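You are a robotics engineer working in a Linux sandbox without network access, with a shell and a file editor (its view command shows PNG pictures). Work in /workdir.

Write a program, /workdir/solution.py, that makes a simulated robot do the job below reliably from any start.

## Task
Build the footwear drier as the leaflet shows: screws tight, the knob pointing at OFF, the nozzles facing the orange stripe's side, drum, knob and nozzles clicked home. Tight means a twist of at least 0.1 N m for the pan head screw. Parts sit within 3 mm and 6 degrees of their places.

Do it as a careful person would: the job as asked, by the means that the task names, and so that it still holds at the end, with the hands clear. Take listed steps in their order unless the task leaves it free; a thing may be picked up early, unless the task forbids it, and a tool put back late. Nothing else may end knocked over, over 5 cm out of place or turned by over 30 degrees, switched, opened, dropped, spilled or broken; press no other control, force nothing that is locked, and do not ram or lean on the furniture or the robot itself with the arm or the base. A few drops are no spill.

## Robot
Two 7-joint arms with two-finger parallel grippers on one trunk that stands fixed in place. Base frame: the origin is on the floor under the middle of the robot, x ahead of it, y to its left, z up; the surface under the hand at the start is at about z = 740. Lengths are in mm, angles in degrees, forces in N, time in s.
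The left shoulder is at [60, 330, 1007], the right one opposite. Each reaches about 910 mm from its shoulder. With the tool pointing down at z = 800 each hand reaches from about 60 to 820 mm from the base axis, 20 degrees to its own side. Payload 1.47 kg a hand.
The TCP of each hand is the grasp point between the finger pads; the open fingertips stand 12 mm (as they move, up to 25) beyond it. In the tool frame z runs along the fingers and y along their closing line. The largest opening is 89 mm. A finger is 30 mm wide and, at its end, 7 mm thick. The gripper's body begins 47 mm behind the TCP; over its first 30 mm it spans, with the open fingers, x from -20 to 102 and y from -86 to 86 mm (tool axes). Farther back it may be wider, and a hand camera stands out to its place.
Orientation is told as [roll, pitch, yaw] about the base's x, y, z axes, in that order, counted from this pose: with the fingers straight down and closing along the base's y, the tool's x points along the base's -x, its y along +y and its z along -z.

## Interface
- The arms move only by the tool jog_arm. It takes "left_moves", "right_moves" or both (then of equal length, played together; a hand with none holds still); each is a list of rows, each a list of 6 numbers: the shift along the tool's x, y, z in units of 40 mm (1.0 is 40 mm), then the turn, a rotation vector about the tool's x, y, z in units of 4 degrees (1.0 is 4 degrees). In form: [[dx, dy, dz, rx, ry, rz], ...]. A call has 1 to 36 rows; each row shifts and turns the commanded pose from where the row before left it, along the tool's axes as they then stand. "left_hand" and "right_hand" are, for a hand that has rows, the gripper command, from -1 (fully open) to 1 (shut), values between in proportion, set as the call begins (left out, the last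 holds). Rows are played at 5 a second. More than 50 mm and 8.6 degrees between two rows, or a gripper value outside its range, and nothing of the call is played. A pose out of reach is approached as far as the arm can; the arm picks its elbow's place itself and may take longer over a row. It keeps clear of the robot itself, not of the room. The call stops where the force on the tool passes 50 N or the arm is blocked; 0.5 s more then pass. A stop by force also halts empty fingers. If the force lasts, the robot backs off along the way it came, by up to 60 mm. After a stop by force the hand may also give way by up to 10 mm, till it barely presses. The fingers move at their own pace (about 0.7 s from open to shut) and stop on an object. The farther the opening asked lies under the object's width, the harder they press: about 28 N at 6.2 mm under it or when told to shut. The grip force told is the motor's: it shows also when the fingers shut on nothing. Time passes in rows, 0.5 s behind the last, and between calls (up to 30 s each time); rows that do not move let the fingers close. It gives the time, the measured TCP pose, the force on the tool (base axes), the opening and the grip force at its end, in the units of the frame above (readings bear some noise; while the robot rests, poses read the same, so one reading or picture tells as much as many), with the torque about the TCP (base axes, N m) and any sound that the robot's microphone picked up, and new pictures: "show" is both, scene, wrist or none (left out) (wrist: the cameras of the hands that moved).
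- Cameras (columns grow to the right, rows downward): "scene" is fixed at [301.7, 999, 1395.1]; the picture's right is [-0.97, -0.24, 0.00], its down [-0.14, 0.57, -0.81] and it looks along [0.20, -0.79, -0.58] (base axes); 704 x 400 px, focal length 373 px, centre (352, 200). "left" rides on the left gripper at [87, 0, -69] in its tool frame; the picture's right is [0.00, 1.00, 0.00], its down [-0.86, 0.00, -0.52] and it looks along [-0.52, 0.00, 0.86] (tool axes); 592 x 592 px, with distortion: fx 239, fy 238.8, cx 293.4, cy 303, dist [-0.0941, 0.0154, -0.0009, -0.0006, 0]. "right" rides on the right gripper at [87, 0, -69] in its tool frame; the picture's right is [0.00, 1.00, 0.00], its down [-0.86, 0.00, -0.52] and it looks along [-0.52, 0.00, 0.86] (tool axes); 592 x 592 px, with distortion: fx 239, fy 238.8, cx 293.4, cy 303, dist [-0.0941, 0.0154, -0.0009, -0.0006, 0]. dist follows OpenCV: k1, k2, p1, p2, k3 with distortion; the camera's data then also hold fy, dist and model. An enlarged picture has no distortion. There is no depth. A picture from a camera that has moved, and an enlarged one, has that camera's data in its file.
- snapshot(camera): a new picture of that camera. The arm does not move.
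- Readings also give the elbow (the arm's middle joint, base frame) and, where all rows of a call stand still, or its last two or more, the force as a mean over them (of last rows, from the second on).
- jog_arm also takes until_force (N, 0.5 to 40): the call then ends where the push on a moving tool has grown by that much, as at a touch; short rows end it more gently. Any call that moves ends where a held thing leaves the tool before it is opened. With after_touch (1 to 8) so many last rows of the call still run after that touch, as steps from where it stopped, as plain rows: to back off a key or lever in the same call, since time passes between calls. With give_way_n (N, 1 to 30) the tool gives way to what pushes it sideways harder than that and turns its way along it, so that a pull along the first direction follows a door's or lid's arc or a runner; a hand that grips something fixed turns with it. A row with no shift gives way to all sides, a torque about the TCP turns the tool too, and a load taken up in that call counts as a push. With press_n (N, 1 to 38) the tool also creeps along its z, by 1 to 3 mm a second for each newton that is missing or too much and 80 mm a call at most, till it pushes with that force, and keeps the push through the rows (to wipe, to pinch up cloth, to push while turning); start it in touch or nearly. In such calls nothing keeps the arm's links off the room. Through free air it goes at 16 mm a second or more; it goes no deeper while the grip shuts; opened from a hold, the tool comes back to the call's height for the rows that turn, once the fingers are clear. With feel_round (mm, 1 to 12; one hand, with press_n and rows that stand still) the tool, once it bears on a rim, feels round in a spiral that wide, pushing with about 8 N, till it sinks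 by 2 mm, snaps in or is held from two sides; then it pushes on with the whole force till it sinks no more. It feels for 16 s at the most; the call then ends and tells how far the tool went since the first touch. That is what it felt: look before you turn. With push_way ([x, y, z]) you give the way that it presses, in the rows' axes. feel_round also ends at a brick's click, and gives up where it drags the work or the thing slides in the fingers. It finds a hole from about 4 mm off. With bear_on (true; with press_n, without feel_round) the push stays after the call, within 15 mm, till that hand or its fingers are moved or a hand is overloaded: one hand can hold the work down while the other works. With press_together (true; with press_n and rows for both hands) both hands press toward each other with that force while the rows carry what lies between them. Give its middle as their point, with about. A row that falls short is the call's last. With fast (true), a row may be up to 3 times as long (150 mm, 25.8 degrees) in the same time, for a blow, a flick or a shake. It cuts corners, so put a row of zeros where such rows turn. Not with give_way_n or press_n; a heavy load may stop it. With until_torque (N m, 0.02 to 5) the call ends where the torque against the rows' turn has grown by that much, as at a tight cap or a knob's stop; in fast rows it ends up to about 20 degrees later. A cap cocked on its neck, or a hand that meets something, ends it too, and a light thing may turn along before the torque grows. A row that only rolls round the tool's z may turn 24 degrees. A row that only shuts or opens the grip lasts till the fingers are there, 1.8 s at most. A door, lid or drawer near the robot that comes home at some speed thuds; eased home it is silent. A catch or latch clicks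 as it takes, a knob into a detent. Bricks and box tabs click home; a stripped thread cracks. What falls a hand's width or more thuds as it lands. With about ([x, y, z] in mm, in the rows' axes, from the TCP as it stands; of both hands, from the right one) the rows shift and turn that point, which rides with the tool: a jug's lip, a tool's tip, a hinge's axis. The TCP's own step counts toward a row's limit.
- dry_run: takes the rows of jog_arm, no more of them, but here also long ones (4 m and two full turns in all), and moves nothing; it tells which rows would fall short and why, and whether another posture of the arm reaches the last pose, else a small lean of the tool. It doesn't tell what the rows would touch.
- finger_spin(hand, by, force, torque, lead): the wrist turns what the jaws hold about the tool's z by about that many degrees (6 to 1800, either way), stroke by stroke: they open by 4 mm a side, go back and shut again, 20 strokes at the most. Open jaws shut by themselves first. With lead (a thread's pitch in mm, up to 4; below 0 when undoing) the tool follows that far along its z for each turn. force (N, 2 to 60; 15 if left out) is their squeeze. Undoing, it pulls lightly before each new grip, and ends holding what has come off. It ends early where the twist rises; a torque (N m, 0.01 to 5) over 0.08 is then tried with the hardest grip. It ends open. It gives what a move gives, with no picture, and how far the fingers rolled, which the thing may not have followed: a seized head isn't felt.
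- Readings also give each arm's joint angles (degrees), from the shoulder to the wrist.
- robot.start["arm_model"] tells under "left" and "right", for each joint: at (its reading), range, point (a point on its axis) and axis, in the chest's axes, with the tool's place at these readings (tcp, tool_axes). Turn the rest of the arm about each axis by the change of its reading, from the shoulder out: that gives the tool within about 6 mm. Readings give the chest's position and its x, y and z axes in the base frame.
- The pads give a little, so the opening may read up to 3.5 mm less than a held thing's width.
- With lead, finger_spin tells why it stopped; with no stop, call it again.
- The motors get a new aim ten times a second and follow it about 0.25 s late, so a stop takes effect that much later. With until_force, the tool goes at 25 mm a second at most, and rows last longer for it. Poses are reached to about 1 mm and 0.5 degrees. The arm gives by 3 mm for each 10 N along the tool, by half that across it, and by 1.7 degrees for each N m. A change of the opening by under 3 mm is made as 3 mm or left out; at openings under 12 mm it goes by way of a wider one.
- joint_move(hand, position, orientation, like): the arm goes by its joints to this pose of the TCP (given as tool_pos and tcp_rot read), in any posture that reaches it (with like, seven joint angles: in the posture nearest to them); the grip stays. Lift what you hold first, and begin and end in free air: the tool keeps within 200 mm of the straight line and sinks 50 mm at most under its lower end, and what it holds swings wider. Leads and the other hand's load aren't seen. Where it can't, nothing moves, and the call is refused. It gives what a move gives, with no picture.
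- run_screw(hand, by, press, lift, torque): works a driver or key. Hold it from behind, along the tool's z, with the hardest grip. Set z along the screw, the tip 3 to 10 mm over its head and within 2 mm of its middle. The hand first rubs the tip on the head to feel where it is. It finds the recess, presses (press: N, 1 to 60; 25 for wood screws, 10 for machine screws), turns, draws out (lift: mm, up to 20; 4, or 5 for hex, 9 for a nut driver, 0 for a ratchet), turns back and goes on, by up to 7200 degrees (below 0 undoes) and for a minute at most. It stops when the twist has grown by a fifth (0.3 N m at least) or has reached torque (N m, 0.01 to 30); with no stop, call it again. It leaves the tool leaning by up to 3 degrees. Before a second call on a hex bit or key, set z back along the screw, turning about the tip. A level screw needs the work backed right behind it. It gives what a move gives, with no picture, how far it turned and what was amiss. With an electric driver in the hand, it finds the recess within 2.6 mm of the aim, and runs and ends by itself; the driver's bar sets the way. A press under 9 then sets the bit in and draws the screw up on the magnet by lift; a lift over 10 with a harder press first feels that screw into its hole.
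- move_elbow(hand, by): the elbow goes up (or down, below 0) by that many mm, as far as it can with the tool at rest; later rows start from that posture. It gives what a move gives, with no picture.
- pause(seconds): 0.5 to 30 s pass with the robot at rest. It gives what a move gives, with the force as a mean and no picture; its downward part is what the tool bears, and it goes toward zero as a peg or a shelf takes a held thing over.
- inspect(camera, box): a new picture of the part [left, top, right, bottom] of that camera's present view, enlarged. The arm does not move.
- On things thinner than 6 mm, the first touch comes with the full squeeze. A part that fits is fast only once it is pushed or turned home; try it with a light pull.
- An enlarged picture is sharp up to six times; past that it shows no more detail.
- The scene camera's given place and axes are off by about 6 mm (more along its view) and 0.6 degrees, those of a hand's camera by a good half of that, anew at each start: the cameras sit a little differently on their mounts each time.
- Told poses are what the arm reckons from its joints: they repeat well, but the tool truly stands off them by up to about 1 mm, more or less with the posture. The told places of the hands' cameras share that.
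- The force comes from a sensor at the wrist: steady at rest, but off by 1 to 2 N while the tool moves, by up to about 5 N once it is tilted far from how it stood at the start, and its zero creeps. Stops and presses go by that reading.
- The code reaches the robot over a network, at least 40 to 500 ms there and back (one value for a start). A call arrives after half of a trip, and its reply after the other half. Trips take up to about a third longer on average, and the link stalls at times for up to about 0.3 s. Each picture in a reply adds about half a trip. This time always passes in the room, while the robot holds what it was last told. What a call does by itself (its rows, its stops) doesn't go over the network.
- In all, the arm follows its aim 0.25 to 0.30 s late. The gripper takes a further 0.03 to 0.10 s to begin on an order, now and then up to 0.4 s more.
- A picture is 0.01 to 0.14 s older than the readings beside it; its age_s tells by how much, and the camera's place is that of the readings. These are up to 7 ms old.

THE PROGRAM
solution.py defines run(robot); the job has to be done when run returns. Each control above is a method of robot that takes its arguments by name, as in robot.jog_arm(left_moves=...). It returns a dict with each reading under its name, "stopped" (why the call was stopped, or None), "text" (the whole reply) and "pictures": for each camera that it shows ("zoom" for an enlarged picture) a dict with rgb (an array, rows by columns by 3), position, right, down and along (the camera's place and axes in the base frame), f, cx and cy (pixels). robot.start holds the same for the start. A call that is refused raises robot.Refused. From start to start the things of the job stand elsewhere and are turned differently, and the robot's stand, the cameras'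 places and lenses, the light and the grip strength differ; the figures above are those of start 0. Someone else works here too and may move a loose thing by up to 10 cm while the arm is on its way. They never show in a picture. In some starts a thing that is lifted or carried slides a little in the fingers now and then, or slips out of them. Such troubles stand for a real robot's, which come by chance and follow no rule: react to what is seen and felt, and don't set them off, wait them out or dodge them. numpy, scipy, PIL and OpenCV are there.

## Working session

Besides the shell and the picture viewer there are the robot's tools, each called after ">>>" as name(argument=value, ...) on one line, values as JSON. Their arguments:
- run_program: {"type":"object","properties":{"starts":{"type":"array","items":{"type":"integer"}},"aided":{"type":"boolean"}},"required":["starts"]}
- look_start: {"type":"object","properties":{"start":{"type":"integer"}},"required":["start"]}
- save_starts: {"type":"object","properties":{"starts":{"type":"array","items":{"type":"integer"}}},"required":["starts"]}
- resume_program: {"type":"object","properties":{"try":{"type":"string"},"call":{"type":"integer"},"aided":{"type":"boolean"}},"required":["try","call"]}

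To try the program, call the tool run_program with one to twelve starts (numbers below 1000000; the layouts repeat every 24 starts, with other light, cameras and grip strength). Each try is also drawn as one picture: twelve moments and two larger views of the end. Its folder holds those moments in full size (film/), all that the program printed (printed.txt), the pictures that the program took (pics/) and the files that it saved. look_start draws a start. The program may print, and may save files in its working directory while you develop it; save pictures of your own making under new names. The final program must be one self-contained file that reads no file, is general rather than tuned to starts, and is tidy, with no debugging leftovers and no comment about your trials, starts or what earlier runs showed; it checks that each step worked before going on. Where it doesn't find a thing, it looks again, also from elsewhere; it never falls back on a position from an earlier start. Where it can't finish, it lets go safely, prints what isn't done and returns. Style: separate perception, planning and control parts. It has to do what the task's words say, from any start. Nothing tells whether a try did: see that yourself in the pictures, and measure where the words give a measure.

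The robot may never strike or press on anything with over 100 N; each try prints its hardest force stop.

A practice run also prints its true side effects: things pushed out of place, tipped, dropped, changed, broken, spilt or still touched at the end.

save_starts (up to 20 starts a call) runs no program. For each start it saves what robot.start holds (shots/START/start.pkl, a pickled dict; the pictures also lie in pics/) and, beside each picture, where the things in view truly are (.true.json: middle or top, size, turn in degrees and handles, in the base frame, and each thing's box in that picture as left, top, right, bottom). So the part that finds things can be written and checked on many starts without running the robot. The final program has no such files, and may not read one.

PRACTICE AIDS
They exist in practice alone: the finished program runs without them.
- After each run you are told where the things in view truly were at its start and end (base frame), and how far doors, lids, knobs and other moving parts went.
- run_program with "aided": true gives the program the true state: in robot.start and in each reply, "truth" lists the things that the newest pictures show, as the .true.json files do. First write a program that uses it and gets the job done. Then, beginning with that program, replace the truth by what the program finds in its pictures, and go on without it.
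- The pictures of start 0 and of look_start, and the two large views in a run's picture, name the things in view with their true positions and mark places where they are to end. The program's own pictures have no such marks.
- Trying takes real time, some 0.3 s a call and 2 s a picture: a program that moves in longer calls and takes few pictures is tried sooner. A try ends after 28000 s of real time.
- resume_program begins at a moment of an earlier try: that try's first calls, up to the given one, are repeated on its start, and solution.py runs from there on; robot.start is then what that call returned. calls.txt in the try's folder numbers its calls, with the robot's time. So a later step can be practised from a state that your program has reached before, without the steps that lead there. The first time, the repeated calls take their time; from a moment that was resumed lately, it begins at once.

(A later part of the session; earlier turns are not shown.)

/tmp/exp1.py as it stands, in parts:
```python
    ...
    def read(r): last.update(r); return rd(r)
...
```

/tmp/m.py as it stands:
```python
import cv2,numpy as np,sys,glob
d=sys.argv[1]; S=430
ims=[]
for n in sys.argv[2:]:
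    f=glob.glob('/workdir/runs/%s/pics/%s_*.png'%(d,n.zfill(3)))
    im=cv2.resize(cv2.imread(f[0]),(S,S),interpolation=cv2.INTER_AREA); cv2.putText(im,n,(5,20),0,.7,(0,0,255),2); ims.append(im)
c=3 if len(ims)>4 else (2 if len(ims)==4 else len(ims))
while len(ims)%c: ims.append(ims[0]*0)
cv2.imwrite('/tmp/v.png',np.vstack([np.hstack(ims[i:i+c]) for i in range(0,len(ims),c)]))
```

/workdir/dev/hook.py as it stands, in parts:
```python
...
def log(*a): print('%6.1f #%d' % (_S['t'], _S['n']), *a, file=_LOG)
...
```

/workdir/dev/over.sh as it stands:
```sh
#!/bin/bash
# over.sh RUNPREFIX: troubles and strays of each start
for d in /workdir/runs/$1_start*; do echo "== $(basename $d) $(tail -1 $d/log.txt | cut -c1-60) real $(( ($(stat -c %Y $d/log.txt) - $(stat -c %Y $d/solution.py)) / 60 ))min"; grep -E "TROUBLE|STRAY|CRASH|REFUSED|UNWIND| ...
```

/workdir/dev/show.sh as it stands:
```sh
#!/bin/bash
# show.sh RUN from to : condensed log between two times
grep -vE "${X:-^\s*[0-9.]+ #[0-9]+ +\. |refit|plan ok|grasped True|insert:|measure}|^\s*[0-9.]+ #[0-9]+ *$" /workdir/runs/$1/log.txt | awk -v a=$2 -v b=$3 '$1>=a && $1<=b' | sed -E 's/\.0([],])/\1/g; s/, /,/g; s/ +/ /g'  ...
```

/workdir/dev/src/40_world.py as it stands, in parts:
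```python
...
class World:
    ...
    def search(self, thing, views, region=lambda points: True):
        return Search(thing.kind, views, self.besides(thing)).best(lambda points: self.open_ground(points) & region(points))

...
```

```bash
cd /workdir; N=9 W=150 dev/over.sh 032
```

```text
== 032_start0 4203.1 #1789 END cpu 708 rss 351 real 72min
 514.6 #262 TROUBLE the fingers shut to 0 mm on the heater
 522.2 #266 STRAY heater block is [517.0, -268.0, 760.0] tilt 0 yaw 135.0 believed [477.0, -189.0, 760.0] loose
1391.3 #553 TROUBLE the screw and the screwdriver's tip are not both seen
1608.1 #660 STRAY pan head screw is [592.0, 319.0, 802.0] tilt 79 yaw -165.0 believed [600.0, 323.0, 797.0] seated
1617.0 #665 TROUBLE the screw and the screwdriver's tip are not both seen
2481.6 #1044 TROUBLE the screw cannot be found
3293.2 #1395 TROUBLE the screw cannot be found
3552.9 #1504 UNWIND
4123.8 #1753 TROUBLE the screw cannot be found
== 032_start10 2436.3 #1186 END cpu 171 rss 306 real 54min
 621.9 #338 TROUBLE the filter does not go into its seat
 752.4 #419 TROUBLE the timer slipped out of the fingers
 759.8 #423 STRAY clockwork timer is [534.0, 4.0, 771.0] tilt 0 yaw 83.0 believed [540.0, 45.0, 772.0] loose
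 978.8 #562 TROUBLE the screw slipped out of the fingers
1840.7 #862 TROUBLE the long pipe slipped out of the fingers
1847.0 #867 STRAY long pipe is [694.0, -49.0, 820.0] tilt 0 yaw -84.0 believed [683.0, 7.0, 821.0] loose
== 032_start12 1323.9 #706 END cpu 128 rss 304 real 25min
 611.1 #320 STRAY pan head screw is [453.0, 783.0, 744.0] tilt 79 yaw -86.0 believed [449.0, 785.0, 750.0] loose
 760.5 #405 TROUBLE the fingers shut to 0 mm on the screw
 770.2 #409 STRAY pan head screw is [500.0, 804.0, 744.0] tilt 79 yaw 180.0 believed [479.0, 806.0, 745.0] loose
 806.8 #429 TROUBLE the fingers shut to 0 mm on the screw
 837.5 #445 TROUBLE the fingers shut to 0 mm on the screw
 927.0 #491 UNWIND
1013.8 #540 TROUBLE the plate is not where it was
1078.9 #575 TROUBLE the plate is not where it was
1142.4 #608 TROUBLE the plate is not where it was
== 032_start13 3006.8 #1349 END cpu 210 rss 314 real 64min
 149.8 #55 UNWIND
 555.4 #280 TROUBLE the left arm fell 4 mm short (out of reach)
 690.5 #365 TROUBLE the filter is not in its seat
1040.9 #561 TROUBLE the screw and the screwdriver's tip are not both seen
1118.8 #608 TROUBLE the screw and the screwdriver's tip are not both seen
1196.5 #655 TROUBLE the screw and the screwdriver's tip are not both seen
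2671.5 #1182 UNWIND
2846.8 #1262 TROUBLE the nozzle slipped out of the fingers
2857.8 #1266 UNWIND
== 032_start14 1254.4 #631 END cpu 180 rss 306 real 24min
 547.8 #273 TROUBLE the left arm fell 4 mm short (out of reach)
 562.7 #281 TROUBLE the filter slipped out of the fingers
 573.2 #286 STRAY air filter is [503.0, 805.0, 760.0] tilt 0 yaw 142.0 believed [516.0, 776.0, 761.0] loose
 647.0 #328 TROUBLE the left arm fell 4 mm short (out of reach)
 810.8 #414 TROUBLE the left arm fell 4 mm short (out of reach)
1001.2 #526 TROUBLE the filter does not go into its seat
1063.9 #561 TROUBLE the left arm fell 0 mm short (stopped in row 4 (left hand): the held thing left the tool; the commanded pose is now the measured o
1070.8 #565 STRAY air filter is [484.0, 840.0, 744.0] tilt 90 yaw 150.0 believed [516.0, 777.0, 761.0] loose
1191.7 #614 TROUBLE no way is found to bring the filter to its seat
== 032_start15 4202.9 #2123 END cpu 425 rss 344 real 84min
 171.3 #68 TROUBLE the heater slipped out of the fingers
 180.5 #73 STRAY heater block is [554.0, 601.0, 751.0] tilt 90 yaw 4.0 believed [541.0, 692.0, 761.0] loose
 453.7 #224 TROUBLE no way is found to bring the heater to its seat
 474.4 #235 TROUBLE no way is found to bring the heater to its seat
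 714.2 #372 TROUBLE the hand met something on its way down to the plate
 723.5 #377 STRAY socket plate is [790.0, 502.0, 755.0] tilt 0 yaw -2.0 believed [719.0, 552.0, 755.0] loose
 973.6 #518 STRAY pan head screw is [650.0, 552.0, 744.0] tilt 79 yaw -5.0 believed [648.0, 556.0, 750.0] loose
2016.4 #942 TROUBLE the nozzle has not clicked
2246.4 #1064    . l jog_ press=31 [531.5, 308.4, 1014.4] F [-0.3, 0.3, 0.3] o 0.0 stopped in row 3 (left hand): the force on the tool passed its limit
== 032_start16 4203.8 #1928 END cpu 828 rss 318 real 68min
 344.4 #158 TROUBLE the fingers shut to 0 mm on the drum
 355.8 #162 STRAY blower drum is [671.0, 708.0, 748.0] tilt 0 yaw -58.0 believed [588.0, 720.0, 749.0] loose
 898.9 #464 STRAY pan head screw is [582.0, 159.0, 802.0] tilt 79 yaw 134.0 believed [565.0, 166.0, 798.0] seated
 917.3 #473 TROUBLE the screw is not in its seat
1593.1 #778 TROUBLE the screw cannot be found
2085.7 #994 UNWIND
2182.4 #1030 TROUBLE the screw cannot be found
3397.0 #1573 TROUBLE the screw cannot be found
4053.6 #1860 TROUBLE the screw cannot be found
== 032_start17 1326.8 #697 END cpu 156 rss 368 real 25min
 558.5 #283 TROUBLE the left arm fell 8 mm short (stopped in row 3 (left hand): the held thing left the tool; the commanded pose is now the measured o
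 560.8 #286 STRAY clockwork timer is [508.0, 106.0, 780.0] tilt 0 yaw 6.0 believed [506.0, 105.0, 819.0] held
 581.2 #298 STRAY clockwork timer is [437.0, -88.0, 771.0] tilt 0 yaw 0.0 believed [391.0, -88.0, 760.0] loose
 650.0 #347 TROUBLE the fingers shut to 0 mm on the plate
 657.1 #351 STRAY socket plate is [570.0, 399.0, 755.0] tilt 0 yaw -86.0 believed [651.0, 403.0, 755.0] loose
 789.2 #427 TROUBLE the screw slipped out of the fingers
 797.6 #432 STRAY pan head screw is [597.0, 360.0, 744.0] tilt 79 yaw 5.0 believed [610.0, 377.0, 749.0] loose
 874.5 #476 TROUBLE the screw is not in its seat
 911.1 #493 TROUBLE no way is found to bring the screw to its seat
== 032_start18 1216.0 #612 END cpu 172 rss 351 real 23min
 156.3 #58 UNWIND
 262.3 #91 TROUBLE the left arm fell 37 mm short (stopped in row 10 (left hand): the force on the tool changed by as much as was asked; the commanded 
 899.8 #450 TROUBLE no way is found to bring the screw to its seat
 923.2 #462 TROUBLE no way is found to bring the screw to its seat
 958.5 #479 TROUBLE no way is found to bring the screw to its seat
1051.6 #526 TROUBLE no way is found to bring the screw to its seat
1074.4 #538 TROUBLE no way is found to bring the screw to its seat
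1098.6 #551 TROUBLE no way is found to bring the screw to its seat
1188.5 #599 TROUBLE no way is found to bring the screw to its seat
== 032_start19 2134.0 #1210 END cpu 261 rss 347 real 46min
 151.8 #59 STRAY pan head screw is [410.0, 249.0, 744.0] tilt 79 yaw 50.0 believed [456.0, 509.0, 755.0] loose
 179.7 #69 STRAY heater block is [476.0, -83.0, 760.0] tilt 0 yaw -116.0 believed [445.0, -135.0, 760.0] loose
 402.4 #198 TROUBLE the heater slipped out of the fingers
 409.4 #202 STRAY heater block is [450.0, 26.0, 751.0] tilt 90 yaw -16.0 believed [459.0, 1.0, 789.0] loose
 507.9 #243 STRAY heater block is [590.0, 685.0, 825.0] tilt 3 yaw -45.0 believed [583.0, 692.0, 829.0] held
 507.9 #243 STRAY air nozzle is [501.0, 36.0, 756.0] tilt 92 yaw 94.0 believed [489.0, 11.0, 756.0] loose
 542.1 #265 TROUBLE the heater slipped out of the fingers
 551.0 #270 STRAY heater block is [596.0, 261.0, 774.0] tilt 17 yaw -95.0 believed [592.0, 262.0, 782.0] loose
 797.1 #419 TROUBLE the plate does not go into its seat
```

```bash
cd /workdir; X="refit|plan ok|grasped True|insert:" N=70 W=150 dev/show.sh 032_start0 1130 1720
```

```text
1133.2 #513 . l run_ by=3.6e+03 [599.6,320,980.3] F [-0.8,0.1,-1.2] o 33.2 51.0
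1178.6 #514 . l run_ by=3.6e+03 [599.1,321.4,981.2] F [-1.1,-0.1,-1.3] o 33.2 705.0
1234.1 #515 . l run_ by=3.6e+03 [599.4,320.6,981.1] F [-0.8,0.2,-1.2] o 33.2 929.0
1280.1 #516 . l run_ by=3.6e+03 [593.3,318.7,980.9] F [-1.1,0.2,-1.3] o 33.2 730.0
1333.1 #517 . l run_ by=3.6e+03 [593.1,320.6,982.2] F [-1.2,0.4,-1.2] o 32.8 it turns freely and follows no thread 648.0
1336.6 #522 held screwdriver [0.66,0.71] d[1.5,0.9,-0.2,0.8,1.5,-0] 
1336.6 #522 measure screw [0.68,0.71,0.48] d[2.1,-0.3,1.3,0.5,-0.9,-0] ERR[-1,-1.8,-1.8] tilt 0/29 
1336.6 #522 driven fast False sunk 0.8 
1339.9 #526 held screwdriver [0.77,0.76] d[0.7,1.1,-0.3,-0.2,1.1,0] 
1349.5 #530 held screwdriver [0.84,0.84] d[-0.2,-0.3,-0.1,-0.2,0.3,0] 
1357.8 #532 . l jog_ until=4 [493.4,534.1,974.6] F [-0.9,0.3,-0.9] o 32.8 
1364.8 #533 . l jog_ until=4 [492.8,533.8,931.3] F [-1.1,0.2,-0.2] o 32.8 TOUCH 
1367.9 #534 . l jog_ press=6 [493.5,533.8,931.4] F [-1,0,5.3] o 32.8 
1370.6 #535 . l jog_ press=1.5 [492.9,532.8,931.7] F [-1.4,-0.1,0.6] o 32.8 
1375.7 #541 measure screwdriver [0.73,0.79] d[-0,0.9,-1.3,-0.2,-0.3,0] 
1375.7 #541 GRASP screwdriver l c0.0 w32 lean 0/0 tw 4/3 [495,534,931]->[602,323,994] FINAL
1383.6 #547 . l jog_ until=8 [494.2,534.5,930.2] F [-1,0.3,-0.8] o 44.8 
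1391.3 #553 held screwdriver [0.81,0.8] d[-0.8,-0.6,0.2,0,0.4,-0] 
1391.3 #553 measure screw [0.71,0.69,0.38] d[-1.7,0.3,-0.4,-0,-0,0] ERR[-2.9,-1.4,-3] tilt 0/29 
1391.3 #553 TROUBLE the screw and the screwdriver's tip are not both seen
1394.7 #557 held screwdriver [0.84,0.84] d[-0.1,-0.1,0.1,0.1,-0,-0] 
1399.6 #561 held screwdriver [0.85,0.85] d[0,-0,-0.1,0,0.1,-0] 
1407.9 #563 . l jog_ until=4 [495.4,535.3,973.5] F [-1.1,0.1,-1.2] o 32.8 
1414.9 #564 . l jog_ until=4 [496.1,535.5,930.5] F [-1.3,0.2,-0.2] o 32.8 TOUCH 
1418.0 #565 . l jog_ press=6 [497.3,535.7,930.4] F [-1.4,-0.1,5.2] o 32.8 
1420.7 #566 . l jog_ press=1.5 [496,535.2,930.4] F [-1.9,0,0] o 32.8 
1425.7 #572 measure screwdriver [0.76,0.8] d[1.9,1,-1.1,-0.1,-0.3,-0] 
1425.7 #572 CHECK case
1433.1 #580 measure plate [0.71,0.75] d[-0,-0.2,0.3,-0.1,-0.1,-0] ERR[-1.5,0.4,0.6] tilt 0/0 yaw+0 
1433.1 #580 measure screw [0.67,0.69,0.69] d[0.5,-0.6,-0.4,0.1,-1.2,-0] ERR[-0.8,-0.7,-0.3] tilt 1/0 
1433.1 #580 measure screw [0.71,0.71,0.42] d[-0.1,0,-0.1,-0,-0,0] ERR[-3.2,-1.6,-2.6] tilt 0/29 
1441.3 #584 measure screw [0.68,0.7,0.38] d[0.8,-1.1,0.2,0,0,-0] ERR[-2.4,-2.7,-2.4] tilt 0/29 
1450.6 #588 measure screw [0.64,0.65,0.41] d[0.1,0.8,0.4,-0,-0,-0] ERR[-2.3,-1.8,-1.9] tilt 0/29 
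1450.6 #588 EXAMINE screw [601,323,801]
1456.3 #592 locate screw 0.46 at [601,323,801] d[0,0,0,0,0,-0] ERR[-2.3,-1.8,-1.9] tilt 0/29 [3s]
1467.6 #596 locate screw 0.31 at [601,323,801] d[0,0,0,0,0,-0] ERR[-2.3,-1.8,-1.9] tilt 0/29 [5s]
1467.6 #596 CHECK jig
1483.8 #598 . l jog_ until=12 [420.7,535.2,888.7] F [-1.5,-0.2,-0.7] o 88.8 
1485.0 #602 measure screwdriver [0.68,0.83] d[0.1,1.4,-0.4,-0.8,0.1,-0] 
1485.0 #602 EXAMINE screw [601,323,801]
1493.3 #607 locate screw 0.52 at [604,327,801] d[3.4,3.9,0.7,-0,0,-0] ERR[1,2.1,-1.2] tilt 0/29 [3s]
1503.3 #611 locate screw 0.58 at [604,327,802] d[0.3,0.3,0.2,0,0,0] ERR[1.4,2.4,-1] tilt 0/29 [5s]
1503.3 #611 GRASP screw l c1.1 w11 lean 0/0 tw 3/3 [604,327,828]->[601,323,834] FINAL
1516.4 #616 locate screw 0.50 at [604,328,802] d[-0.2,0.1,-0,0,0,0] ERR[1.1,2.5,-1.1] tilt 0/29 [3s]
1524.3 #618 . l jog_ until=8 [604.3,326.8,827] F [-1,-0.3,-0.7] o 18.8 
1529.7 #622 . l jog_ until=12 [600.3,322.9,858.8] F [-0.9,0.3,-0.4] o 11.2 
1530.8 #625 held screw [0.52,0.55,0.64,0.7,0.72,0.71,0.7,0.71,0.57,0.54,0.46,0.43,0.38,0.38,0.38,0.37,0.4,0.46,0.47,0.5,0.45,0.39,0.4,0.36,0.37,0.38,0
1540.3 #628 . l jog_ until=12 [592.6,310.5,853.6] F [-1.2,-0.3,-0.2] o 11.2 
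1541.5 #631 held screw [0.75,0.75] d[0.1,-0.1,-0,-0,-0,0] ERR[-3,-2.7,-5.1] tilt 0/31 
1545.2 #633 . l jog_ until=3 [592.9,309.8,834] F [-0.9,-0.3,-0.7] o 11.2 
1548.7 #634 . l jog_ until=2 [592.5,308.7,826.9] F [-1.2,-0.3,-0.6] o 11.2 
1553.7 #640 measure screw [0.67,0.61,0.52] d[0.9,-0.8,0.5,1.7,-0.9,0] ERR[2.4,0.7,-4.2] tilt 1/79 
1553.7 #640 GRASP screwdriver l c0.0 w32 lean 0/0 tw 3/3 [499,536,931]->[600,322,994] FINAL
1560.1 #642 . l jog_ until=12 [498.7,536,1001] F [-1,0.1,-0.3] o 44.4 
1566.3 #647 . l jog_ until=8 [497.4,535.5,932.1] F [-1.3,-0.3,-0.6] o 44.4 
1574.2 #653 held screwdriver [0.8,0.79] d[-0.5,-0.6,0.1,0,0.3,-0] 
1574.2 #653 measure screw [0.73,0.73,0.56] d[0.2,0.7,-5.4,1.3,-0.5,-0] ERR[1.6,1.8,-10] tilt 1/79 
1605.0 #656 . l run_ by=3.6e+03 [598.4,324.1,979.4] F [-1.3,-0.1,-1.8] o 32.8 the bit has slid off the head 29.0
1608.1 #660 STRAY pan head screw is [592,319,802] tilt 79 yaw -165.0 believed [600,323,797] seated
1608.1 #661 held screwdriver [0.75,0.74] d[0.5,0.4,0,0.1,0.5,-0] 
1608.1 #661 measure screw [0.68,0.69,0.43] d[2.3,0,0.6,0,0,-0] ERR[10.1,4.3,-7.7] tilt 0/79 
1608.1 #661 driven fast False sunk 3.9 
1617.0 #665 held screwdriver [0.81,0.8] d[-0,-0,-0.1,-0.1,0.1,0] 
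1617.0 #665 measure screw [0.74,0.71,0.45] d[-2.2,-0.2,-0.6,-0,-0,0] ERR[7.9,4.1,-8.4] tilt 0/79 
1617.0 #665 TROUBLE the screw and the screwdriver's tip are not both seen
1620.3 #669 held screwdriver [0.83,0.83] d[-0,-0,0,0,-0,-0] 
1625.3 #673 held screwdriver [0.85,0.84] d[-0.1,-0,-0.1,0.1,0.2,-0] 
1632.4 #675 . l jog_ until=4 [498,537,989] F [-1.3,-0.1,-0.4] o 32.8 TOUCH 
1635.5 #676 . l jog_ press=6 [497.1,536.8,969.1] F [-1.3,0.1,-1.5] o 32.8 
1639.3 #677 . l jog_ press=14 [499.2,536.6,932.2] F [-3,-1.2,13.2] o 32.8 
```

```bash
cd /workdir; X="plan ok|grasped True|refit case" N=44 W=150 dev/show.sh 032_start0 880 1134; awk '$1>=508 && $1<=517' runs/032_start0/calls.log | grep run_screw | sed -E 's/.*None \[/[/' | cut -c1-420; grep -n "SCREW\b" dev/src/25_kinds.py; grep -n -A8 "^SCREW =" dev/src/25_kinds.py; grep -n -B1 -A14 "^PLATE =" dev/src/25_kinds.py
```

```text
 942.3 #471 . l run_ by=3.6e+03 [606.7,133.5,986.5] F [-0.4,0.3,-1.2] o 33.2 878.0
 994.9 #472 . l run_ by=3.6e+03 [607.2,133,984] F [-0.6,0.4,-0.8] o 33.2 1090.0
1007.9 #473 . l run_ by=3.6e+03 [608.1,132.2,978.5] F [-0.4,0.4,-1] o 33.2 the twist has grown 205.0
1011.4 #478 held screwdriver [0.8,0.81] d[1,2.6,-0.5,0.2,2.4,0] 
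1011.4 #478 refit plate True 0.7 d[1.4,-0.6,-0.2,-0,-0,-0] ERR[1.3,1,-0.4] tilt 0/0 yaw+0 
1011.4 #478 measure screw [0.65,0.7,0.64] d[1.2,-1.2,-5.5,-0.3,-0.6,-0] ERR[0.4,-0.5,-4.4] tilt 0/0 
1011.4 #478 driven fast True sunk 4.8 
1011.4 #478 STEP 13 tighten screw cpu 95 rss 351
1014.9 #482 held screwdriver [0.83,0.82] d[-0,0.1,-0,0,0.1,0] 
1024.4 #487 held screwdriver [0.84,0.84] d[-0.2,-0,-0.1,0,0.1,0] 
1024.4 #487 refit jig True 0.65 d[-0.3,0.4,-0.2,-0,0,-0.1] 
1024.4 #487 insert: tool z at place 931.7 entry 73.0 loose 0.0 idle -1.1
1032.8 #489 . l jog_ until=4 [492.7,532.9,974.7] F [-0.7,0.2,-1] o 33.2 
1039.4 #490 . l jog_ until=4 [492.9,532.5,931.6] F [-1.2,0.1,2.7] o 33.2 
1042.5 #491 . l jog_ press=6 [492.4,532.3,931.7] F [-0.7,-0.1,4.1] o 33.2 
1045.2 #492 . l jog_ press=1.5 [492.8,532.5,931.7] F [-1.1,-0.2,0.5] o 33.2 
1050.4 #498 refit jig True 0.73 d[0.1,-0.2,0.1,0,0,-0.3] 
1050.4 #498 measure screwdriver [0.73,0.79] d[-1,-0.2,-1.7,-0.5,-0.7,-0] 
1050.4 #498 GRASP screwdriver l c0.0 w32 lean 0/0 tw 4/3 [494,533,931]->[602,324,994] FINAL
1053.7 #502 refit jig True 0.76 d[0.2,0.3,-0.1,0,-0,-0.1] 
1053.7 #502 refit screwdriver True 0.78 d[-1,0.5,-0.2,-0.4,-0.7,-0] 
1058.5 #504 . l jog_ until=8 [491.6,534.1,930.9] F [-0.6,0.3,0.3] o 45.2 
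1066.5 #510 held screwdriver [0.82,0.82] d[-0.4,-0.9,0.1,-0.2,0.3,-0] 
1066.5 #510 refit plate True 0.71 d[-1.7,-0.4,0.1,-0,0,0.2] ERR[-0.4,0.6,-0.3] tilt 0/0 yaw+0 
1066.5 #510 measure screw [0.72,0.71,0.55] d[-2,0.5,-1.6,0.3,1.4,0] ERR[0.9,-0.6,-4] tilt 1/24 
1133.2 #513 . l run_ by=3.6e+03 [599.6,320,980.3] F [-0.8,0.1,-1.2] o 33.2 51.0
[]
[]
[]
[]
[]
79:SCREW = Kind("screw", screw_shape(), "grey dark pale shade", ROUND, [SCREW_DOWN], (-Z, Z), across(11, 18) + [
97:             FILTER, TIMER, DRUM, POD, MOTOR, KNOB, *[SCREW] * 2]
79:SCREW = Kind("screw", screw_shape(), "grey dark pale shade", ROUND, [SCREW_DOWN], (-Z, Z), across(11, 18) + [
80-    ((-0.8, 0, 11), turn(SCREW_DOWN, skew)[:3, 1], width, 3.0)
81-    for skew, width in ((30, 16), (60, 20), (90, 20), (120, 20), (150, 16))])
82-PIPES = LONG_PIPE, SHORT_PIPE = pipe_kind("long pipe", 160, "dark"), pipe_kind("short pipe", 100, "pale grey")
83-NOZZLE = Kind("nozzle", nozzle_shape(), "orange wood", downs=(-Z, bearing(-4.6), bearing(184.6)),
84-              odd_downs=((0, 0.05, 1), Y, (0, -0.73, -0.68), (0, -0.98, 0.19)),
85-              pinches=across(33, 16, 26, line=X) + [((0, -10, 21.5), Y, 53, 0.5), ((0, 0, 7), Y, 33, 1.5),
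86-                                                    ((0, -24, 32.7), X, 26.5, 1.5), ((0, 0, 23), Z, 46, 2.0)])
87-DRIVER = Kind("screwdriver", driver_shape(), "yellow dark", ROUND, [X], [-Z], across(32, 180))
61-    *(((x, y, 48), X, 4, 0) for x in (-108, 108) for y in (-40, 40))])
62:PLATE = Kind("plate", plate_shape(), "pale grey", decks=[6], also="dark red",
63-             pinches=[((0, 45, 11), Y, 38, 0)] + [((x, y, 20), unit((x, y, 0)), 37, 3.0) for x, y in SOCKETS])
64-MOTOR = Kind("motor", Shape([peg(18, 0, 21, bevel=1), peg(2, 21, 31)], spacing=1.5), "pale grey dark shade", ROUND, (-Z, X),
65-             pinches=across(36, 15))
66-DRUM = Kind("drum", drum_shape(), "yellow", ROUND, (-Z, X, Z), pinches=across(52, 9))
67-HEATER = Kind("heater", heater_shape(), "red grey dark pale shade", spins_of(2), (-Z, X, Y),
68-              pinches=across(50, 28) + across(22, 28, line=X, cost=0.3), marks=(box((-7, 7), (-22, 22), (5, 20, 35)), "red"))
69-FILTER = Kind("filter", Shape([block(70, 8, 0, 41, bevel=1)], spacing=1.5), "green pale grey", spins_of(2), (-Z, Y),
70-              pinches=across(70, 29, line=X) + across(8, 31, cost=0.3), marks=(box((-33, 0, 33), (0,), (3, 20, 39)), "green"))
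71-TIMER = Kind("timer", Shape([block(40, 40, 0, 33.5, bevel=0.8), peg(3, 33.5, 63)], spacing=1.5), "blue", spins_of(4),
72-             (-Z, X), pinches=across(40, 23))
73-POD = Kind("pod", Shape([peg(15, 0, 24, bevel=2)], spacing=1.5), "purple", ROUND, (-Z, X), [Z],
74-           across(30, 17) + across(30, 7, cost=0.5))
75-KNOB = Kind("knob", knob_shape(), "dark grey", downs=(-Z, X, -X), odd_downs=(Z, Y, -Y),
76-            pinches=[((0, 0, 8), bearing(angle), 31.8, 0) for angle in range(0, 180, 15)],
```

```bash
cd /workdir; cat dev/m.py
```

```text
"""montage of a run's pictures by call number: m.py 028_start2 354 355 (the picture at or before that call)"""
import cv2,numpy as np,sys,glob,os
d='/workdir/runs/'+sys.argv[1]; S=int(os.environ.get('S',400))
calls=[int(l.split()[0]) for l in open(d+'/calls.txt') if l.split()[-1] in('snapshot','inspect')]
pics=sorted((f for f in glob.glob(d+'/pics/*.png') if int(os.path.basename(f).split('_')[0])),key=lambda f:int(os.path.basename(f).split('_')[0]))
pics=pics[-len(calls):] if len(pics)>=len(calls) else pics
ims=[]
for n in sys.argv[2:]:
    i=max(k for k,c in enumerate(calls) if c<=int(n))
    im=cv2.resize(cv2.imread(pics[i]),(S,S),interpolation=cv2.INTER_AREA); cv2.putText(im,str(calls[i]),(5,20),0,.7,(0,0,255),2); ims.append(im)
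c=3 if len(ims)>4 else (2 if len(ims)==4 else len(ims))
while len(ims)%c: ims.append(ims[0]*0)
cv2.imwrite('/tmp/v.png',np.vstack([np.hstack(ims[i:i+c]) for i in range(0,len(ims),c)]))
```

```bash
cd /workdir; X="plan ok|grasped True|refit" N=44 W=150 dev/show.sh 032_start0 770 900; grep -n -A12 "^def screw_shape\|^def plate_shape" dev/src/25_kinds.py; python3 dev/m.py 032_start0 $(grep -E "measure screw" runs/032_start0/log.txt | awk '{print substr($2,2)}' | uniq | head -9)
```

```text
 770.9 #410 . l jog_ until=8 [507.6,647.6,767.6] F [-0.8,0.2,0] o 20.4 
 779.9 #414 . l jog_ until=12 [630.2,521.9,837.8] F [-0.2,0.5,-0.2] o 10.8 
 781.1 #417 held screw [0.74,0.74] d[-0.1,0.4,0.4,1,-0.3,-0] ERR[-0.7,1.5,-0.2] tilt 78/79 
 782.8 #418 . l jog_ until=6 [630.3,522,827.7] F [-0.3,0.3,-0.6] o 10.8 
 785.9 #419 . l jog_ until=6 [630.5,521.5,771.5] F [-0.4,0.5,-0.4] o 10.8 
 788.5 #420 . l jog_ until=3 [630.8,521.5,767.6] F [-0.3,0.5,0.3] o 10.8 TOUCH 
 792.3 #423 GRASP screw l c6.8 w11 lean 56/22 tw 135/64 [637,499,768]->[600,343,829] FINAL
 806.0 #426 . l move by=87.7 [636.7,498.8,837.4] F [0.4,0.6,-1] o 19.6 
 807.1 #429 locate screw 0.63 at [633,513,745] d[0.6,-2.7,0,-0.8,-0,0] ERR[-0,-1.3,0.5] tilt 79/79 
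 812.6 #431 . l jog_ until=8 [637.5,495.7,770.5] F [0.2,0.2,-0.1] o 19.6 
 816.0 #432 . l jog_ until=3 [637.6,496,766] F [0.2,0.9,0.5] o 19.6 TOUCH 
 816.9 #433 . l jog_ until=8 [637.8,495.7,767.1] F [0.4,1,-0.3] o 19.6 
 825.8 #438 . l jog_ until=12 [600.5,342.7,855] F [-0.4,0.3,-0.6] o 10.4 
 826.9 #441 held screw [0.78,0.78] d[0.3,-0.2,0.3,-0.8,0.5,-0] ERR[-0.1,-0.7,2] tilt 1/2 
 826.9 #441 insert: tool z at place 817.4 entry 16.0 loose 6.0 idle -0.8
 830.9 #443 . l jog_ until=3 [600.6,339.6,836.6] F [-0.4,0.1,-0.6] o 10.4 
 834.6 #444 . l jog_ until=2 [600.6,340.3,830.2] F [-0.5,0.6,-0.5] o 10.4 
 839.9 #450 measure screw [0.66,0.68,0.45] d[-0.1,-0.1,-0.9,-0,0,0] ERR[1.8,-3.1,-2] tilt 0/24 
 849.5 #454 measure screw [0.69,0.71,0.48] d[-0.5,1.6,-0.6,0.2,-0.1,0] ERR[1.3,-1.5,-2.5] tilt 0/24 
 849.5 #454 STEP 12 tighten screw cpu 94 rss 351
 849.5 #454 GRASP screwdriver l c0.0 w32 lean 0/0 tw 5/-7 [495,534,932]->[609,132,994] FINAL
 855.4 #456 . l jog_ until=12 [495.4,534.3,1002.1] F [-0.4,0.5,0] o 44.8 
 861.4 #461 . l jog_ until=8 [494,531.6,931.5] F [-0.2,0.5,-0.3] o 44.8 
 871.3 #465 . l jog_ until=12 [609.1,131.9,1014.7] F [-0.4,0.5,-1.1] o 33.2 
 872.5 #468 held screwdriver [0.8,0.79] d[-0.7,-0.1,0.2,0.1,0.3,-0] 
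 872.5 #468 measure screw [0.71,0.72,0.8] d[-0.9,1,-0.8,-1.1,0.4,-0] ERR[-1.5,0.6,-0.3] tilt 1/0 
```

View /tmp/v.png

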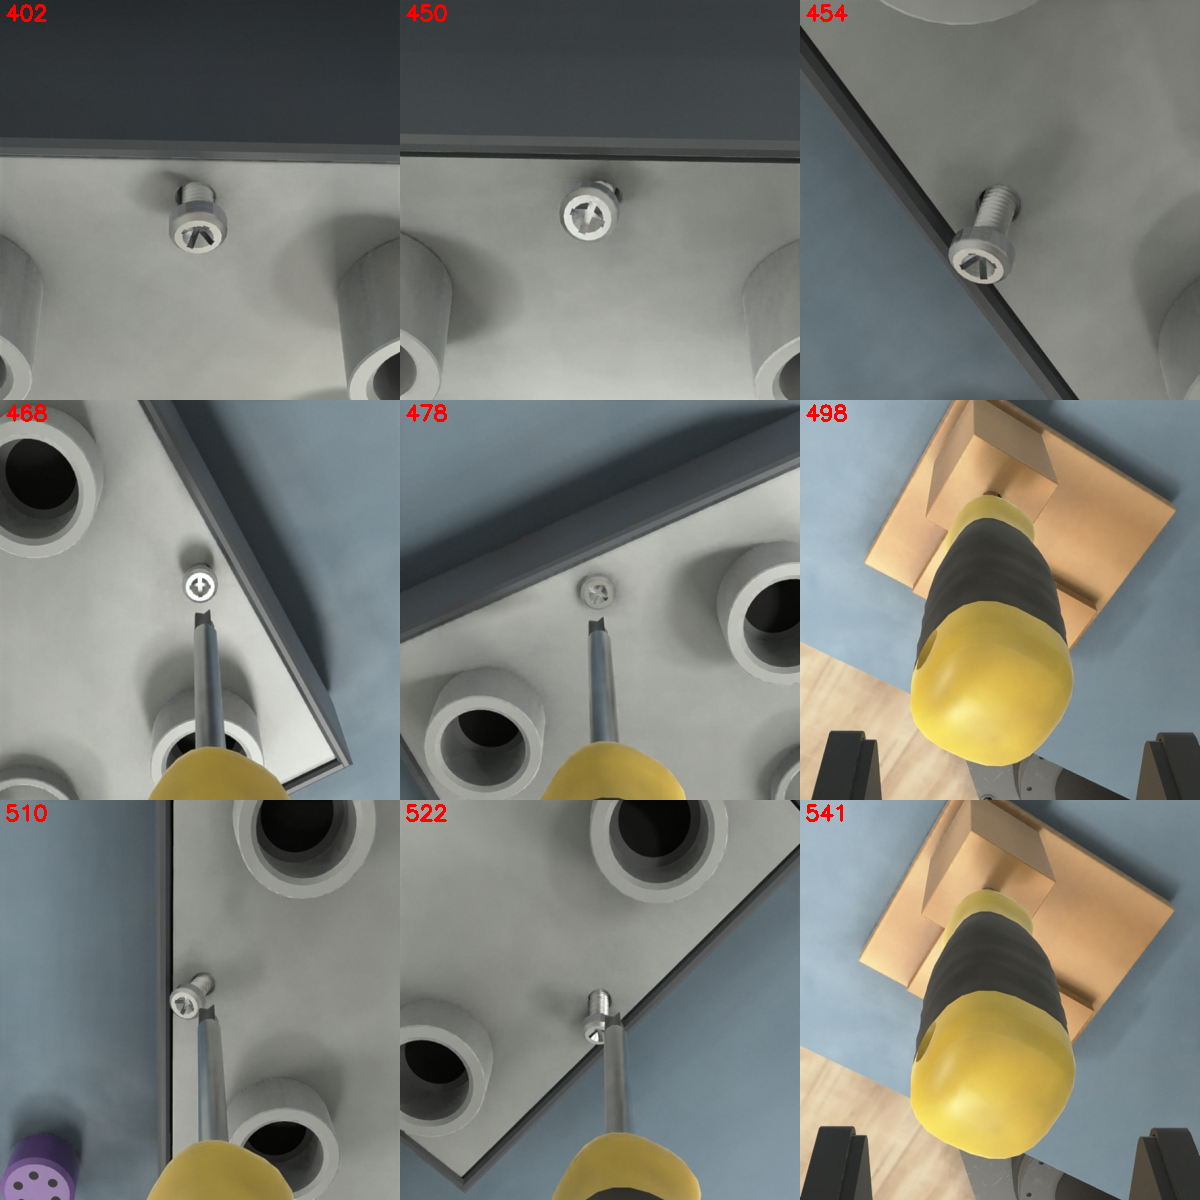

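```bash
cd /workdir; X="plan ok|grasped True|refit" N=22 W=150 dev/show.sh 032_start16 855 990; echo; X="plan ok|grasped True|refit" N=26 W=150 dev/show.sh 032_start17 797 915; grep -n -A10 "^def screw_shape" dev/src/*.py;  grep -n -A16 "^def plate_shape" dev/src/*.py | cut -d- -f3-; grep -n "SCREW_DOWN =\|SCREW_HOLES =\|LEDGE\b.*=" dev/src/*.py | head -4
```

```text
 859.2 #440 . l jog_ until=8 [514.6,732.3,769.4] F [-0.7,0.3,-0.1] o 18.9 
 862.2 #441 . l jog_ until=3 [514.2,733,766.4] F [-0.7,0.4,0.5] o 18.9 TOUCH 
 863.1 #442 . l jog_ until=8 [514,732.7,767.5] F [-0.7,0.5,0] o 18.9 
 876.5 #447 . l jog_ until=12 [561.8,146.8,854.8] F [0.1,0,1] o 10.9 
 877.6 #450 held screw [0.52,0.52,0.55,0.51,0.56,0.55,0.61,0.52,0.54,0.54,0.52,0.5,0.47,0.47,0.48,0.46,0.5,0.53,0.52,0.53,0.51,0.5,0.47,0.55,0.58,0.45
 884.9 #453 . l jog_ until=12 [567.7,159.2,865.9] F [0.2,0.7,0.6] o 10.9 
 886.1 #456 held screw [0.64,0.64] d[-0,-0.1,-0,0.2,0.3,0] ERR[-0.9,4.9,-3.2] tilt 0/33 
 886.1 #456 insert: tool z at place 827.5 entry 16.0 loose 6.0 idle 0.6
 889.9 #458 . l jog_ until=3 [567,159.2,846.8] F [0.1,0.5,0.6] o 10.9 
 893.8 #459 . l jog_ until=2 [567.5,159.8,838.9] F [-0.1,0.4,1.3] o 10.9 TOUCH 
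 898.9 #464 STRAY pan head screw is [582,159,802] tilt 79 yaw 134.0 believed [565,166,798] seated
 898.9 #465 measure screw [0.69,0.66,0.26] d[-0.1,0.1,-0.1,0,0,-0] ERR[-17.3,7.2,-3.8] tilt 0/79 
 908.2 #469 measure screw [0.65,0.65,0.33] d[-0.6,-1.6,0.3,-0,-0,0] ERR[-17.9,5.6,-3.5] tilt 0/79 
 917.3 #473 measure screw [0.59,0.57,0.28] d[0.5,0.5,0.5,0,-0,-0] ERR[-17.4,6.1,-3] tilt 0/79 
 917.3 #473 TROUBLE the screw is not in its seat
 917.3 #473 CHECK case
 924.2 #480 measure plate [0.72,0.77] d[-0,-0.2,0.3,0.1,-0.1,0] ERR[-0.9,1,0.5] tilt 0/0 yaw+0 
 924.2 #480 measure screw [0.72,0.73,0.72] d[-0.2,0,0.1,-0,0.1,0] ERR[-1.9,0.7,0.1] tilt 0/0 
 924.2 #480 measure screw [0.68,0.66,0.36] d[0.1,0,0.3,0,-0,-0] ERR[-18.1,6.2,-3.7] tilt 0/79 
 931.3 #484 measure screw [0.72,0.67,0.24] d[0.6,0.5,0.3,0,0,-0] ERR[-17.5,6.7,-3.4] tilt 0/79 
 940.4 #488 measure screw [0.59,0.53,0.28] d[-0,-0.1,-0,0,0,0] ERR[-17.5,6.6,-3.4] tilt 0/79 
 940.4 #488 EXAMINE screw [564,166,801]

 797.6 #432 STRAY pan head screw is [597,360,744] tilt 79 yaw 5.0 believed [610,377,749] loose
 797.6 #434 measure plate [0.73,0.78] d[0,-0.2,0.4,0.3,0,-0] ERR[-1.6,0.3,-0.4] tilt 0/0 yaw+0 
 797.6 #434 EXAMINE screw [609,376,751]
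 804.1 #438 locate screw 0.69 at [598,362,745] d[-13.7,-17.7,-4.5,7.4,-126.5,0.8] ERR[-0.7,-0.5,0.5] tilt 79/79 
 811.0 #442 locate screw 0.72 at [598,362,745] d[0.1,0.4,0,-1.7,3.9,0] ERR[-0.6,-0.1,0.5] tilt 75/79 
 811.0 #442 GRASP screw l c9.2 w11 lean 52/22 tw -148/-7 [606,375,770]->[563,198,828] FINAL
 819.9 #444 . l move by=22.1 [606,375.4,839.8] F [-0.3,0.7,0] o 19.2 
 821.1 #447 locate screw 0.65 at [599,361,745] d[1.7,-1,0.5,1.3,-4,0] ERR[1.1,-1.1,1] tilt 79/79 
 826.3 #449 . l jog_ until=8 [608.4,375.7,771.3] F [-0.3,0.7,0] o 19.2 
 829.0 #450 . l jog_ until=3 [608.8,375.7,766.4] F [-0.2,0.6,0] o 19.2 
 829.8 #451 . l jog_ until=8 [608.8,375.4,768.5] F [-0.1,0.5,-0.3] o 19.2 
 843.0 #456 . l jog_ until=12 [562.4,198.1,853.4] F [-0.8,0.3,-0.4] o 10.4 
 844.2 #459 held screw [0.7,0.73] d[-0.2,0.1,0.3,-0.6,0.4,0] ERR[0.6,0.2,0.9] tilt 0/3 
 844.2 #459 insert: tool z at place 815.7 entry 16.0 loose 6.0 idle -0.4
 847.7 #461 . l jog_ until=3 [563.5,197.5,834.3] F [-0.9,0.2,-0.4] o 10.4 
 851.2 #462 . l jog_ until=2 [563.4,197.2,826.4] F [-0.6,0.2,-0.2] o 10.4 
 856.1 #468 measure screw [0.72,0.73,0.46] d[-0.2,-0.1,-0.1,0,0,0] ERR[3,-3.6,-2.9] tilt 0/67 
 865.4 #472 measure screw [0.65,0.67,0.43] d[0.1,-1,-0.5,-0,0,-0] ERR[3.2,-4.7,-3.4] tilt 0/67 
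 874.5 #476 measure screw [0.61,0.63,0.46] d[0.2,1,0.5,0,0,-0] ERR[3.4,-3.6,-2.9] tilt 0/67 
 874.5 #476 TROUBLE the screw is not in its seat
 874.5 #476 CHECK case
 879.2 #482 measure plate [0.73,0.77] d[-0,-0.2,0.4,0.2,0,0] ERR[-0.7,0.3,-0.4] tilt 0/0 yaw+0 
 879.2 #482 measure screw [0.7,0.72,0.5] d[0.4,0.1,0.7,-1.7,-0.4,0] ERR[3.9,-2.6,-2.6] tilt 1/67 
 879.2 #482 STEP 11 install screw cpu 104 rss 363
 879.2 #482 plan NONE screw 
 879.2 #482 plan NONE screw 
dev/src/20_models.py:84:def screw_shape():
dev/src/20_models.py-85-    return Shape([Solid(lathe((2.2, 0), (2.8, 0.7), (2.8, 16))), peg(5.5, 16, 20, bevel=1)], spacing=0.7)
dev/src/20_models.py-86-
dev/src/20_models.py-87-
dev/src/20_models.py-88-def jig_shape():
dev/src/20_models.py-89-    post = Solid(slab((34, 33.5, 11.5), (34, 33.5, 84.5), at=HOLSTER), lathe((4, 11.5), (4, 86), at=HOLSTER))
dev/src/20_models.py-90-    holes = [lathe((3.5, 19.7), at=(-28.5, y)) for y in (-30, 10)]
dev/src/20_models.py-91-    return Shape([block(95, 110, 0, 11.5), block(38, 80, 11.5, 19.7, (-28.5, -10)), post], holes)
dev/src/20_models.py-92-
dev/src/20_models.py-93-
dev/src/20_models.py-94-def driver_shape():
dev/src/20_models.py:45:def plate_shape():
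    solids = [block(211, 161, 0, 6), tube(19, 15.6, 6, 14.7, (0, 45))]
    lines = [lathe((16.8, 14.7), at=(0, 45)), lathe((5, 6), at=(0, -48)), lathe((3, 6), at=(0, -25))]
    for at in SOCKETS:
        solids.append(tube(18.5, 13.4, 6, 30, at))
        lines.append(lathe((14.8, 30), at=at))
    return Shape(solids, lines + [lathe((3.5, 6), at=at) for at in SCREW_HOLES])


def pipe_shape(length):
    wall = Solid(lathe((12, 0), (13, 1), (13, length - 1), (12, length)), lathe((10, -1), (10, length + 1)))
    return Shape([wall], [lathe((10, 0)), lathe((10, length))])


SPOUT = shift(z=28) @ turn(X, 79)


dev/src/20_models.py:4:FLOOR, LEDGE = 8.0, 52.0                        # heights of the case's floor and of the posts that bear the plate
dev/src/20_models.py:6:SCREW_HOLES = [(-96, 0), (96, 0)]
dev/src/20_models.py:40:        lines.append(lathe((3.2, LEDGE), at=at))
dev/src/25_kinds.py:78:SCREW_DOWN = unit((1, 0, -0.19))                # a screw lies on the rims of its head and of its tip
```

```bash
cd /workdir; cat > dev/screws.py <<'E'
import re,glob,sys
for f in sorted(sum((glob.glob('/workdir/runs/%s_start*/log.txt'%r) for r in sys.argv[1:]),[])):
    L=open(f).read().splitlines(); g=''
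    for i,l in enumerate(L):
        if 'GRASP screw ' in l: g=re.search(r'lean \S+',l).group(0)
        if 'insert:' in l and 'entry 16' in l:
            z=float(re.search(r'place (\S+)',l).group(1)); held=[x for x in L[max(0,i-8):i] if 'held screw' in x][-1]
            hs=[]
            for x in L[i+1:i+60]:
                m=re.search(r'until=2 \[\S+ \S+ (\S+)\]',x)
                if m: hs.append('%.1f%s'%(float(m.group(1))-z,'T' if 'TOUCH' in x else ''))
                if 'measure screw' in x or 'TROUBLE' in x: break
            print(f.split('/')[3][:12].replace('start',''),l.split()[1],g,'held',re.search(r'\[([^\]]*)\]',held).group(1).split(',')[-1],re.sub(r' ','',held.split('ERR')[-1]),' '.join(hs),'->',(re.search(r'(\S+)\] d',x).group(1)+' '+x.split('tilt')[-1][:6]) if 'measure' in x else x[:40])
E
python3 dev/screws.py 029 030 031 032 | cut -c1-130
```

```text
031_1 #365 lean 56/22 held  0.83 [-0.3,0.5,1.3]tilt0/1 11.6 -> 0.79  0/0 
031_1 #444 lean 56/22 held  0.74 [-0.0,0.2,1.5]tilt0/0 12.2 -> 0.82  1/0 
031_11 #518 lean 22/56 held  0.83 [-0.6,0.6,-1.9]tilt0/2 11.7 -> 0.75  1/0 
031_11 #613 lean 56/22 held  0.78 [-0.5,-0.3,1.3]tilt0/1 11.4 -> 0.77  1/0 
031_2 #479 lean 56/22 held  0.67 [0.3,-0.2,1.5]tilt0/3 17.5T 17.5T 11.7 -> 0.76  0/0 
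031_2 #513 lean 56/22 held  0.75 [0.5,-0.8,0.9]tilt0/1 12.1 -> 0.64  0/0 
031_3 #415 lean 56/22 held  0.83 [0.5,-1.5,1.3]tilt1/2 10.9 -> 0.75  0/0 
031_3 #443 lean 56/22 held  0.74 [0.2,1.0,1.5]tilt1/3 10.9 -> 0.68  0/0 
031_4 #482 lean 56/22 held  0.74 [-1.3,-0.8,1.5]tilt1/3 10.7 -> 0.73  1/0 
031_4 #530 lean 56/22 held  0.63 [-0.6,-1.4,0.5]tilt1/4 17.5T 17.4T 12.5 -> 0.69  0/0 
031_5 #374 lean 56/22 held  0.73 [0.2,-0.2,0.8]tilt0/3 12.6 -> 0.61  0/0 
031_5 #401 lean 56/22 held  0.69 [-0.6,0.5,1.2]tilt0/2 11.1 -> 0.77  0/0 
031_7 #428 lean 56/22 held  0.79 [0.4,0.5,1.5]tilt0/1 10.8 -> 0.71  0/0 
031_7 #454 lean 56/22 held  0.83 [-0.5,0.2,1.7]tilt2/4 13.2 -> 0.72  0/0 
031_8 #428 lean 56/22 held  0.72 [0.1,0.3,1.5]tilt0/1 10.8 -> 0.67  1/0 
031_9 #436 lean 56/22 held  0.68 [-0.8,-1.0,1.4]tilt0/4 11.2 -> 0.7  0/0 
031_9 #488 lean 56/22 held  0.77 [0.1,-0.2,0.7]tilt1/2 11.1 -> 0.8  0/0 
032_0 #393 lean 56/22 held  0.39 [0.1,0.3,1.6]tilt1/6 11.1 -> 0.77  1/0 
032_0 #441 lean 56/22 held  0.78 [-0.1,-0.7,2.0]tilt1/2 12.8 -> 0.45  0/24 
032_0 #631 lean 0/0 held  0.75 [-3.0,-2.7,-5.1]tilt0/31 10.9 -> 0.52  1/79 
032_10 #536 lean 56/22 held  0.73 [-0.2,0.4,1.0]tilt1/6 12.1 -> 0.7  0/0 
032_10 #591 lean 56/22 held  0.63 [1.4,-0.4,1.1]tilt1/7 16.4T 11.7 -> 0.79  1/0 
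032_12 #352 lean 56/22 held  0.62 [-0.1,0.2,1.1]tilt0/3 11.0 -> 0.58  0/0 
032_13 #478 lean 56/22 held  0.69 [-0.0,0.2,2.3]tilt1/4 10.9 -> 0.58  0/15 
032_13 #531 lean 56/22 held  0.76 [0.1,-0.1,1.7]tilt0/1 16.8T 16.8T 11.2 -> 0.8  0/0 
032_15 #477 lean 22/22 held  0.69 [-1.1,-1.7,-0.5]tilt0/2 12.7 -> 0.63  1/0 
032_15 #577 lean 56/22 held  0.65 [0.0,-0.4,1.4]tilt1/5 11.2 -> 0.54  1/0 
032_16 #404 lean 56/22 held  0.68 [-0.1,0.7,1.6]tilt1/2 12.6 -> 0.75  0/0 
032_16 #456 lean 56/22 held  0.64 [-0.9,4.9,-3.2]tilt0/33 11.4T -> 0.26  0/79 
032_17 #459 lean 52/22 held  0.73 [0.6,0.2,0.9]tilt0/3 10.7 -> 0.46  0/67 
032_18 #436 lean 56/22 held  0.83 [0.1,-0.1,1.4]tilt1/2 12.6 -> 0.67  1/0 
```

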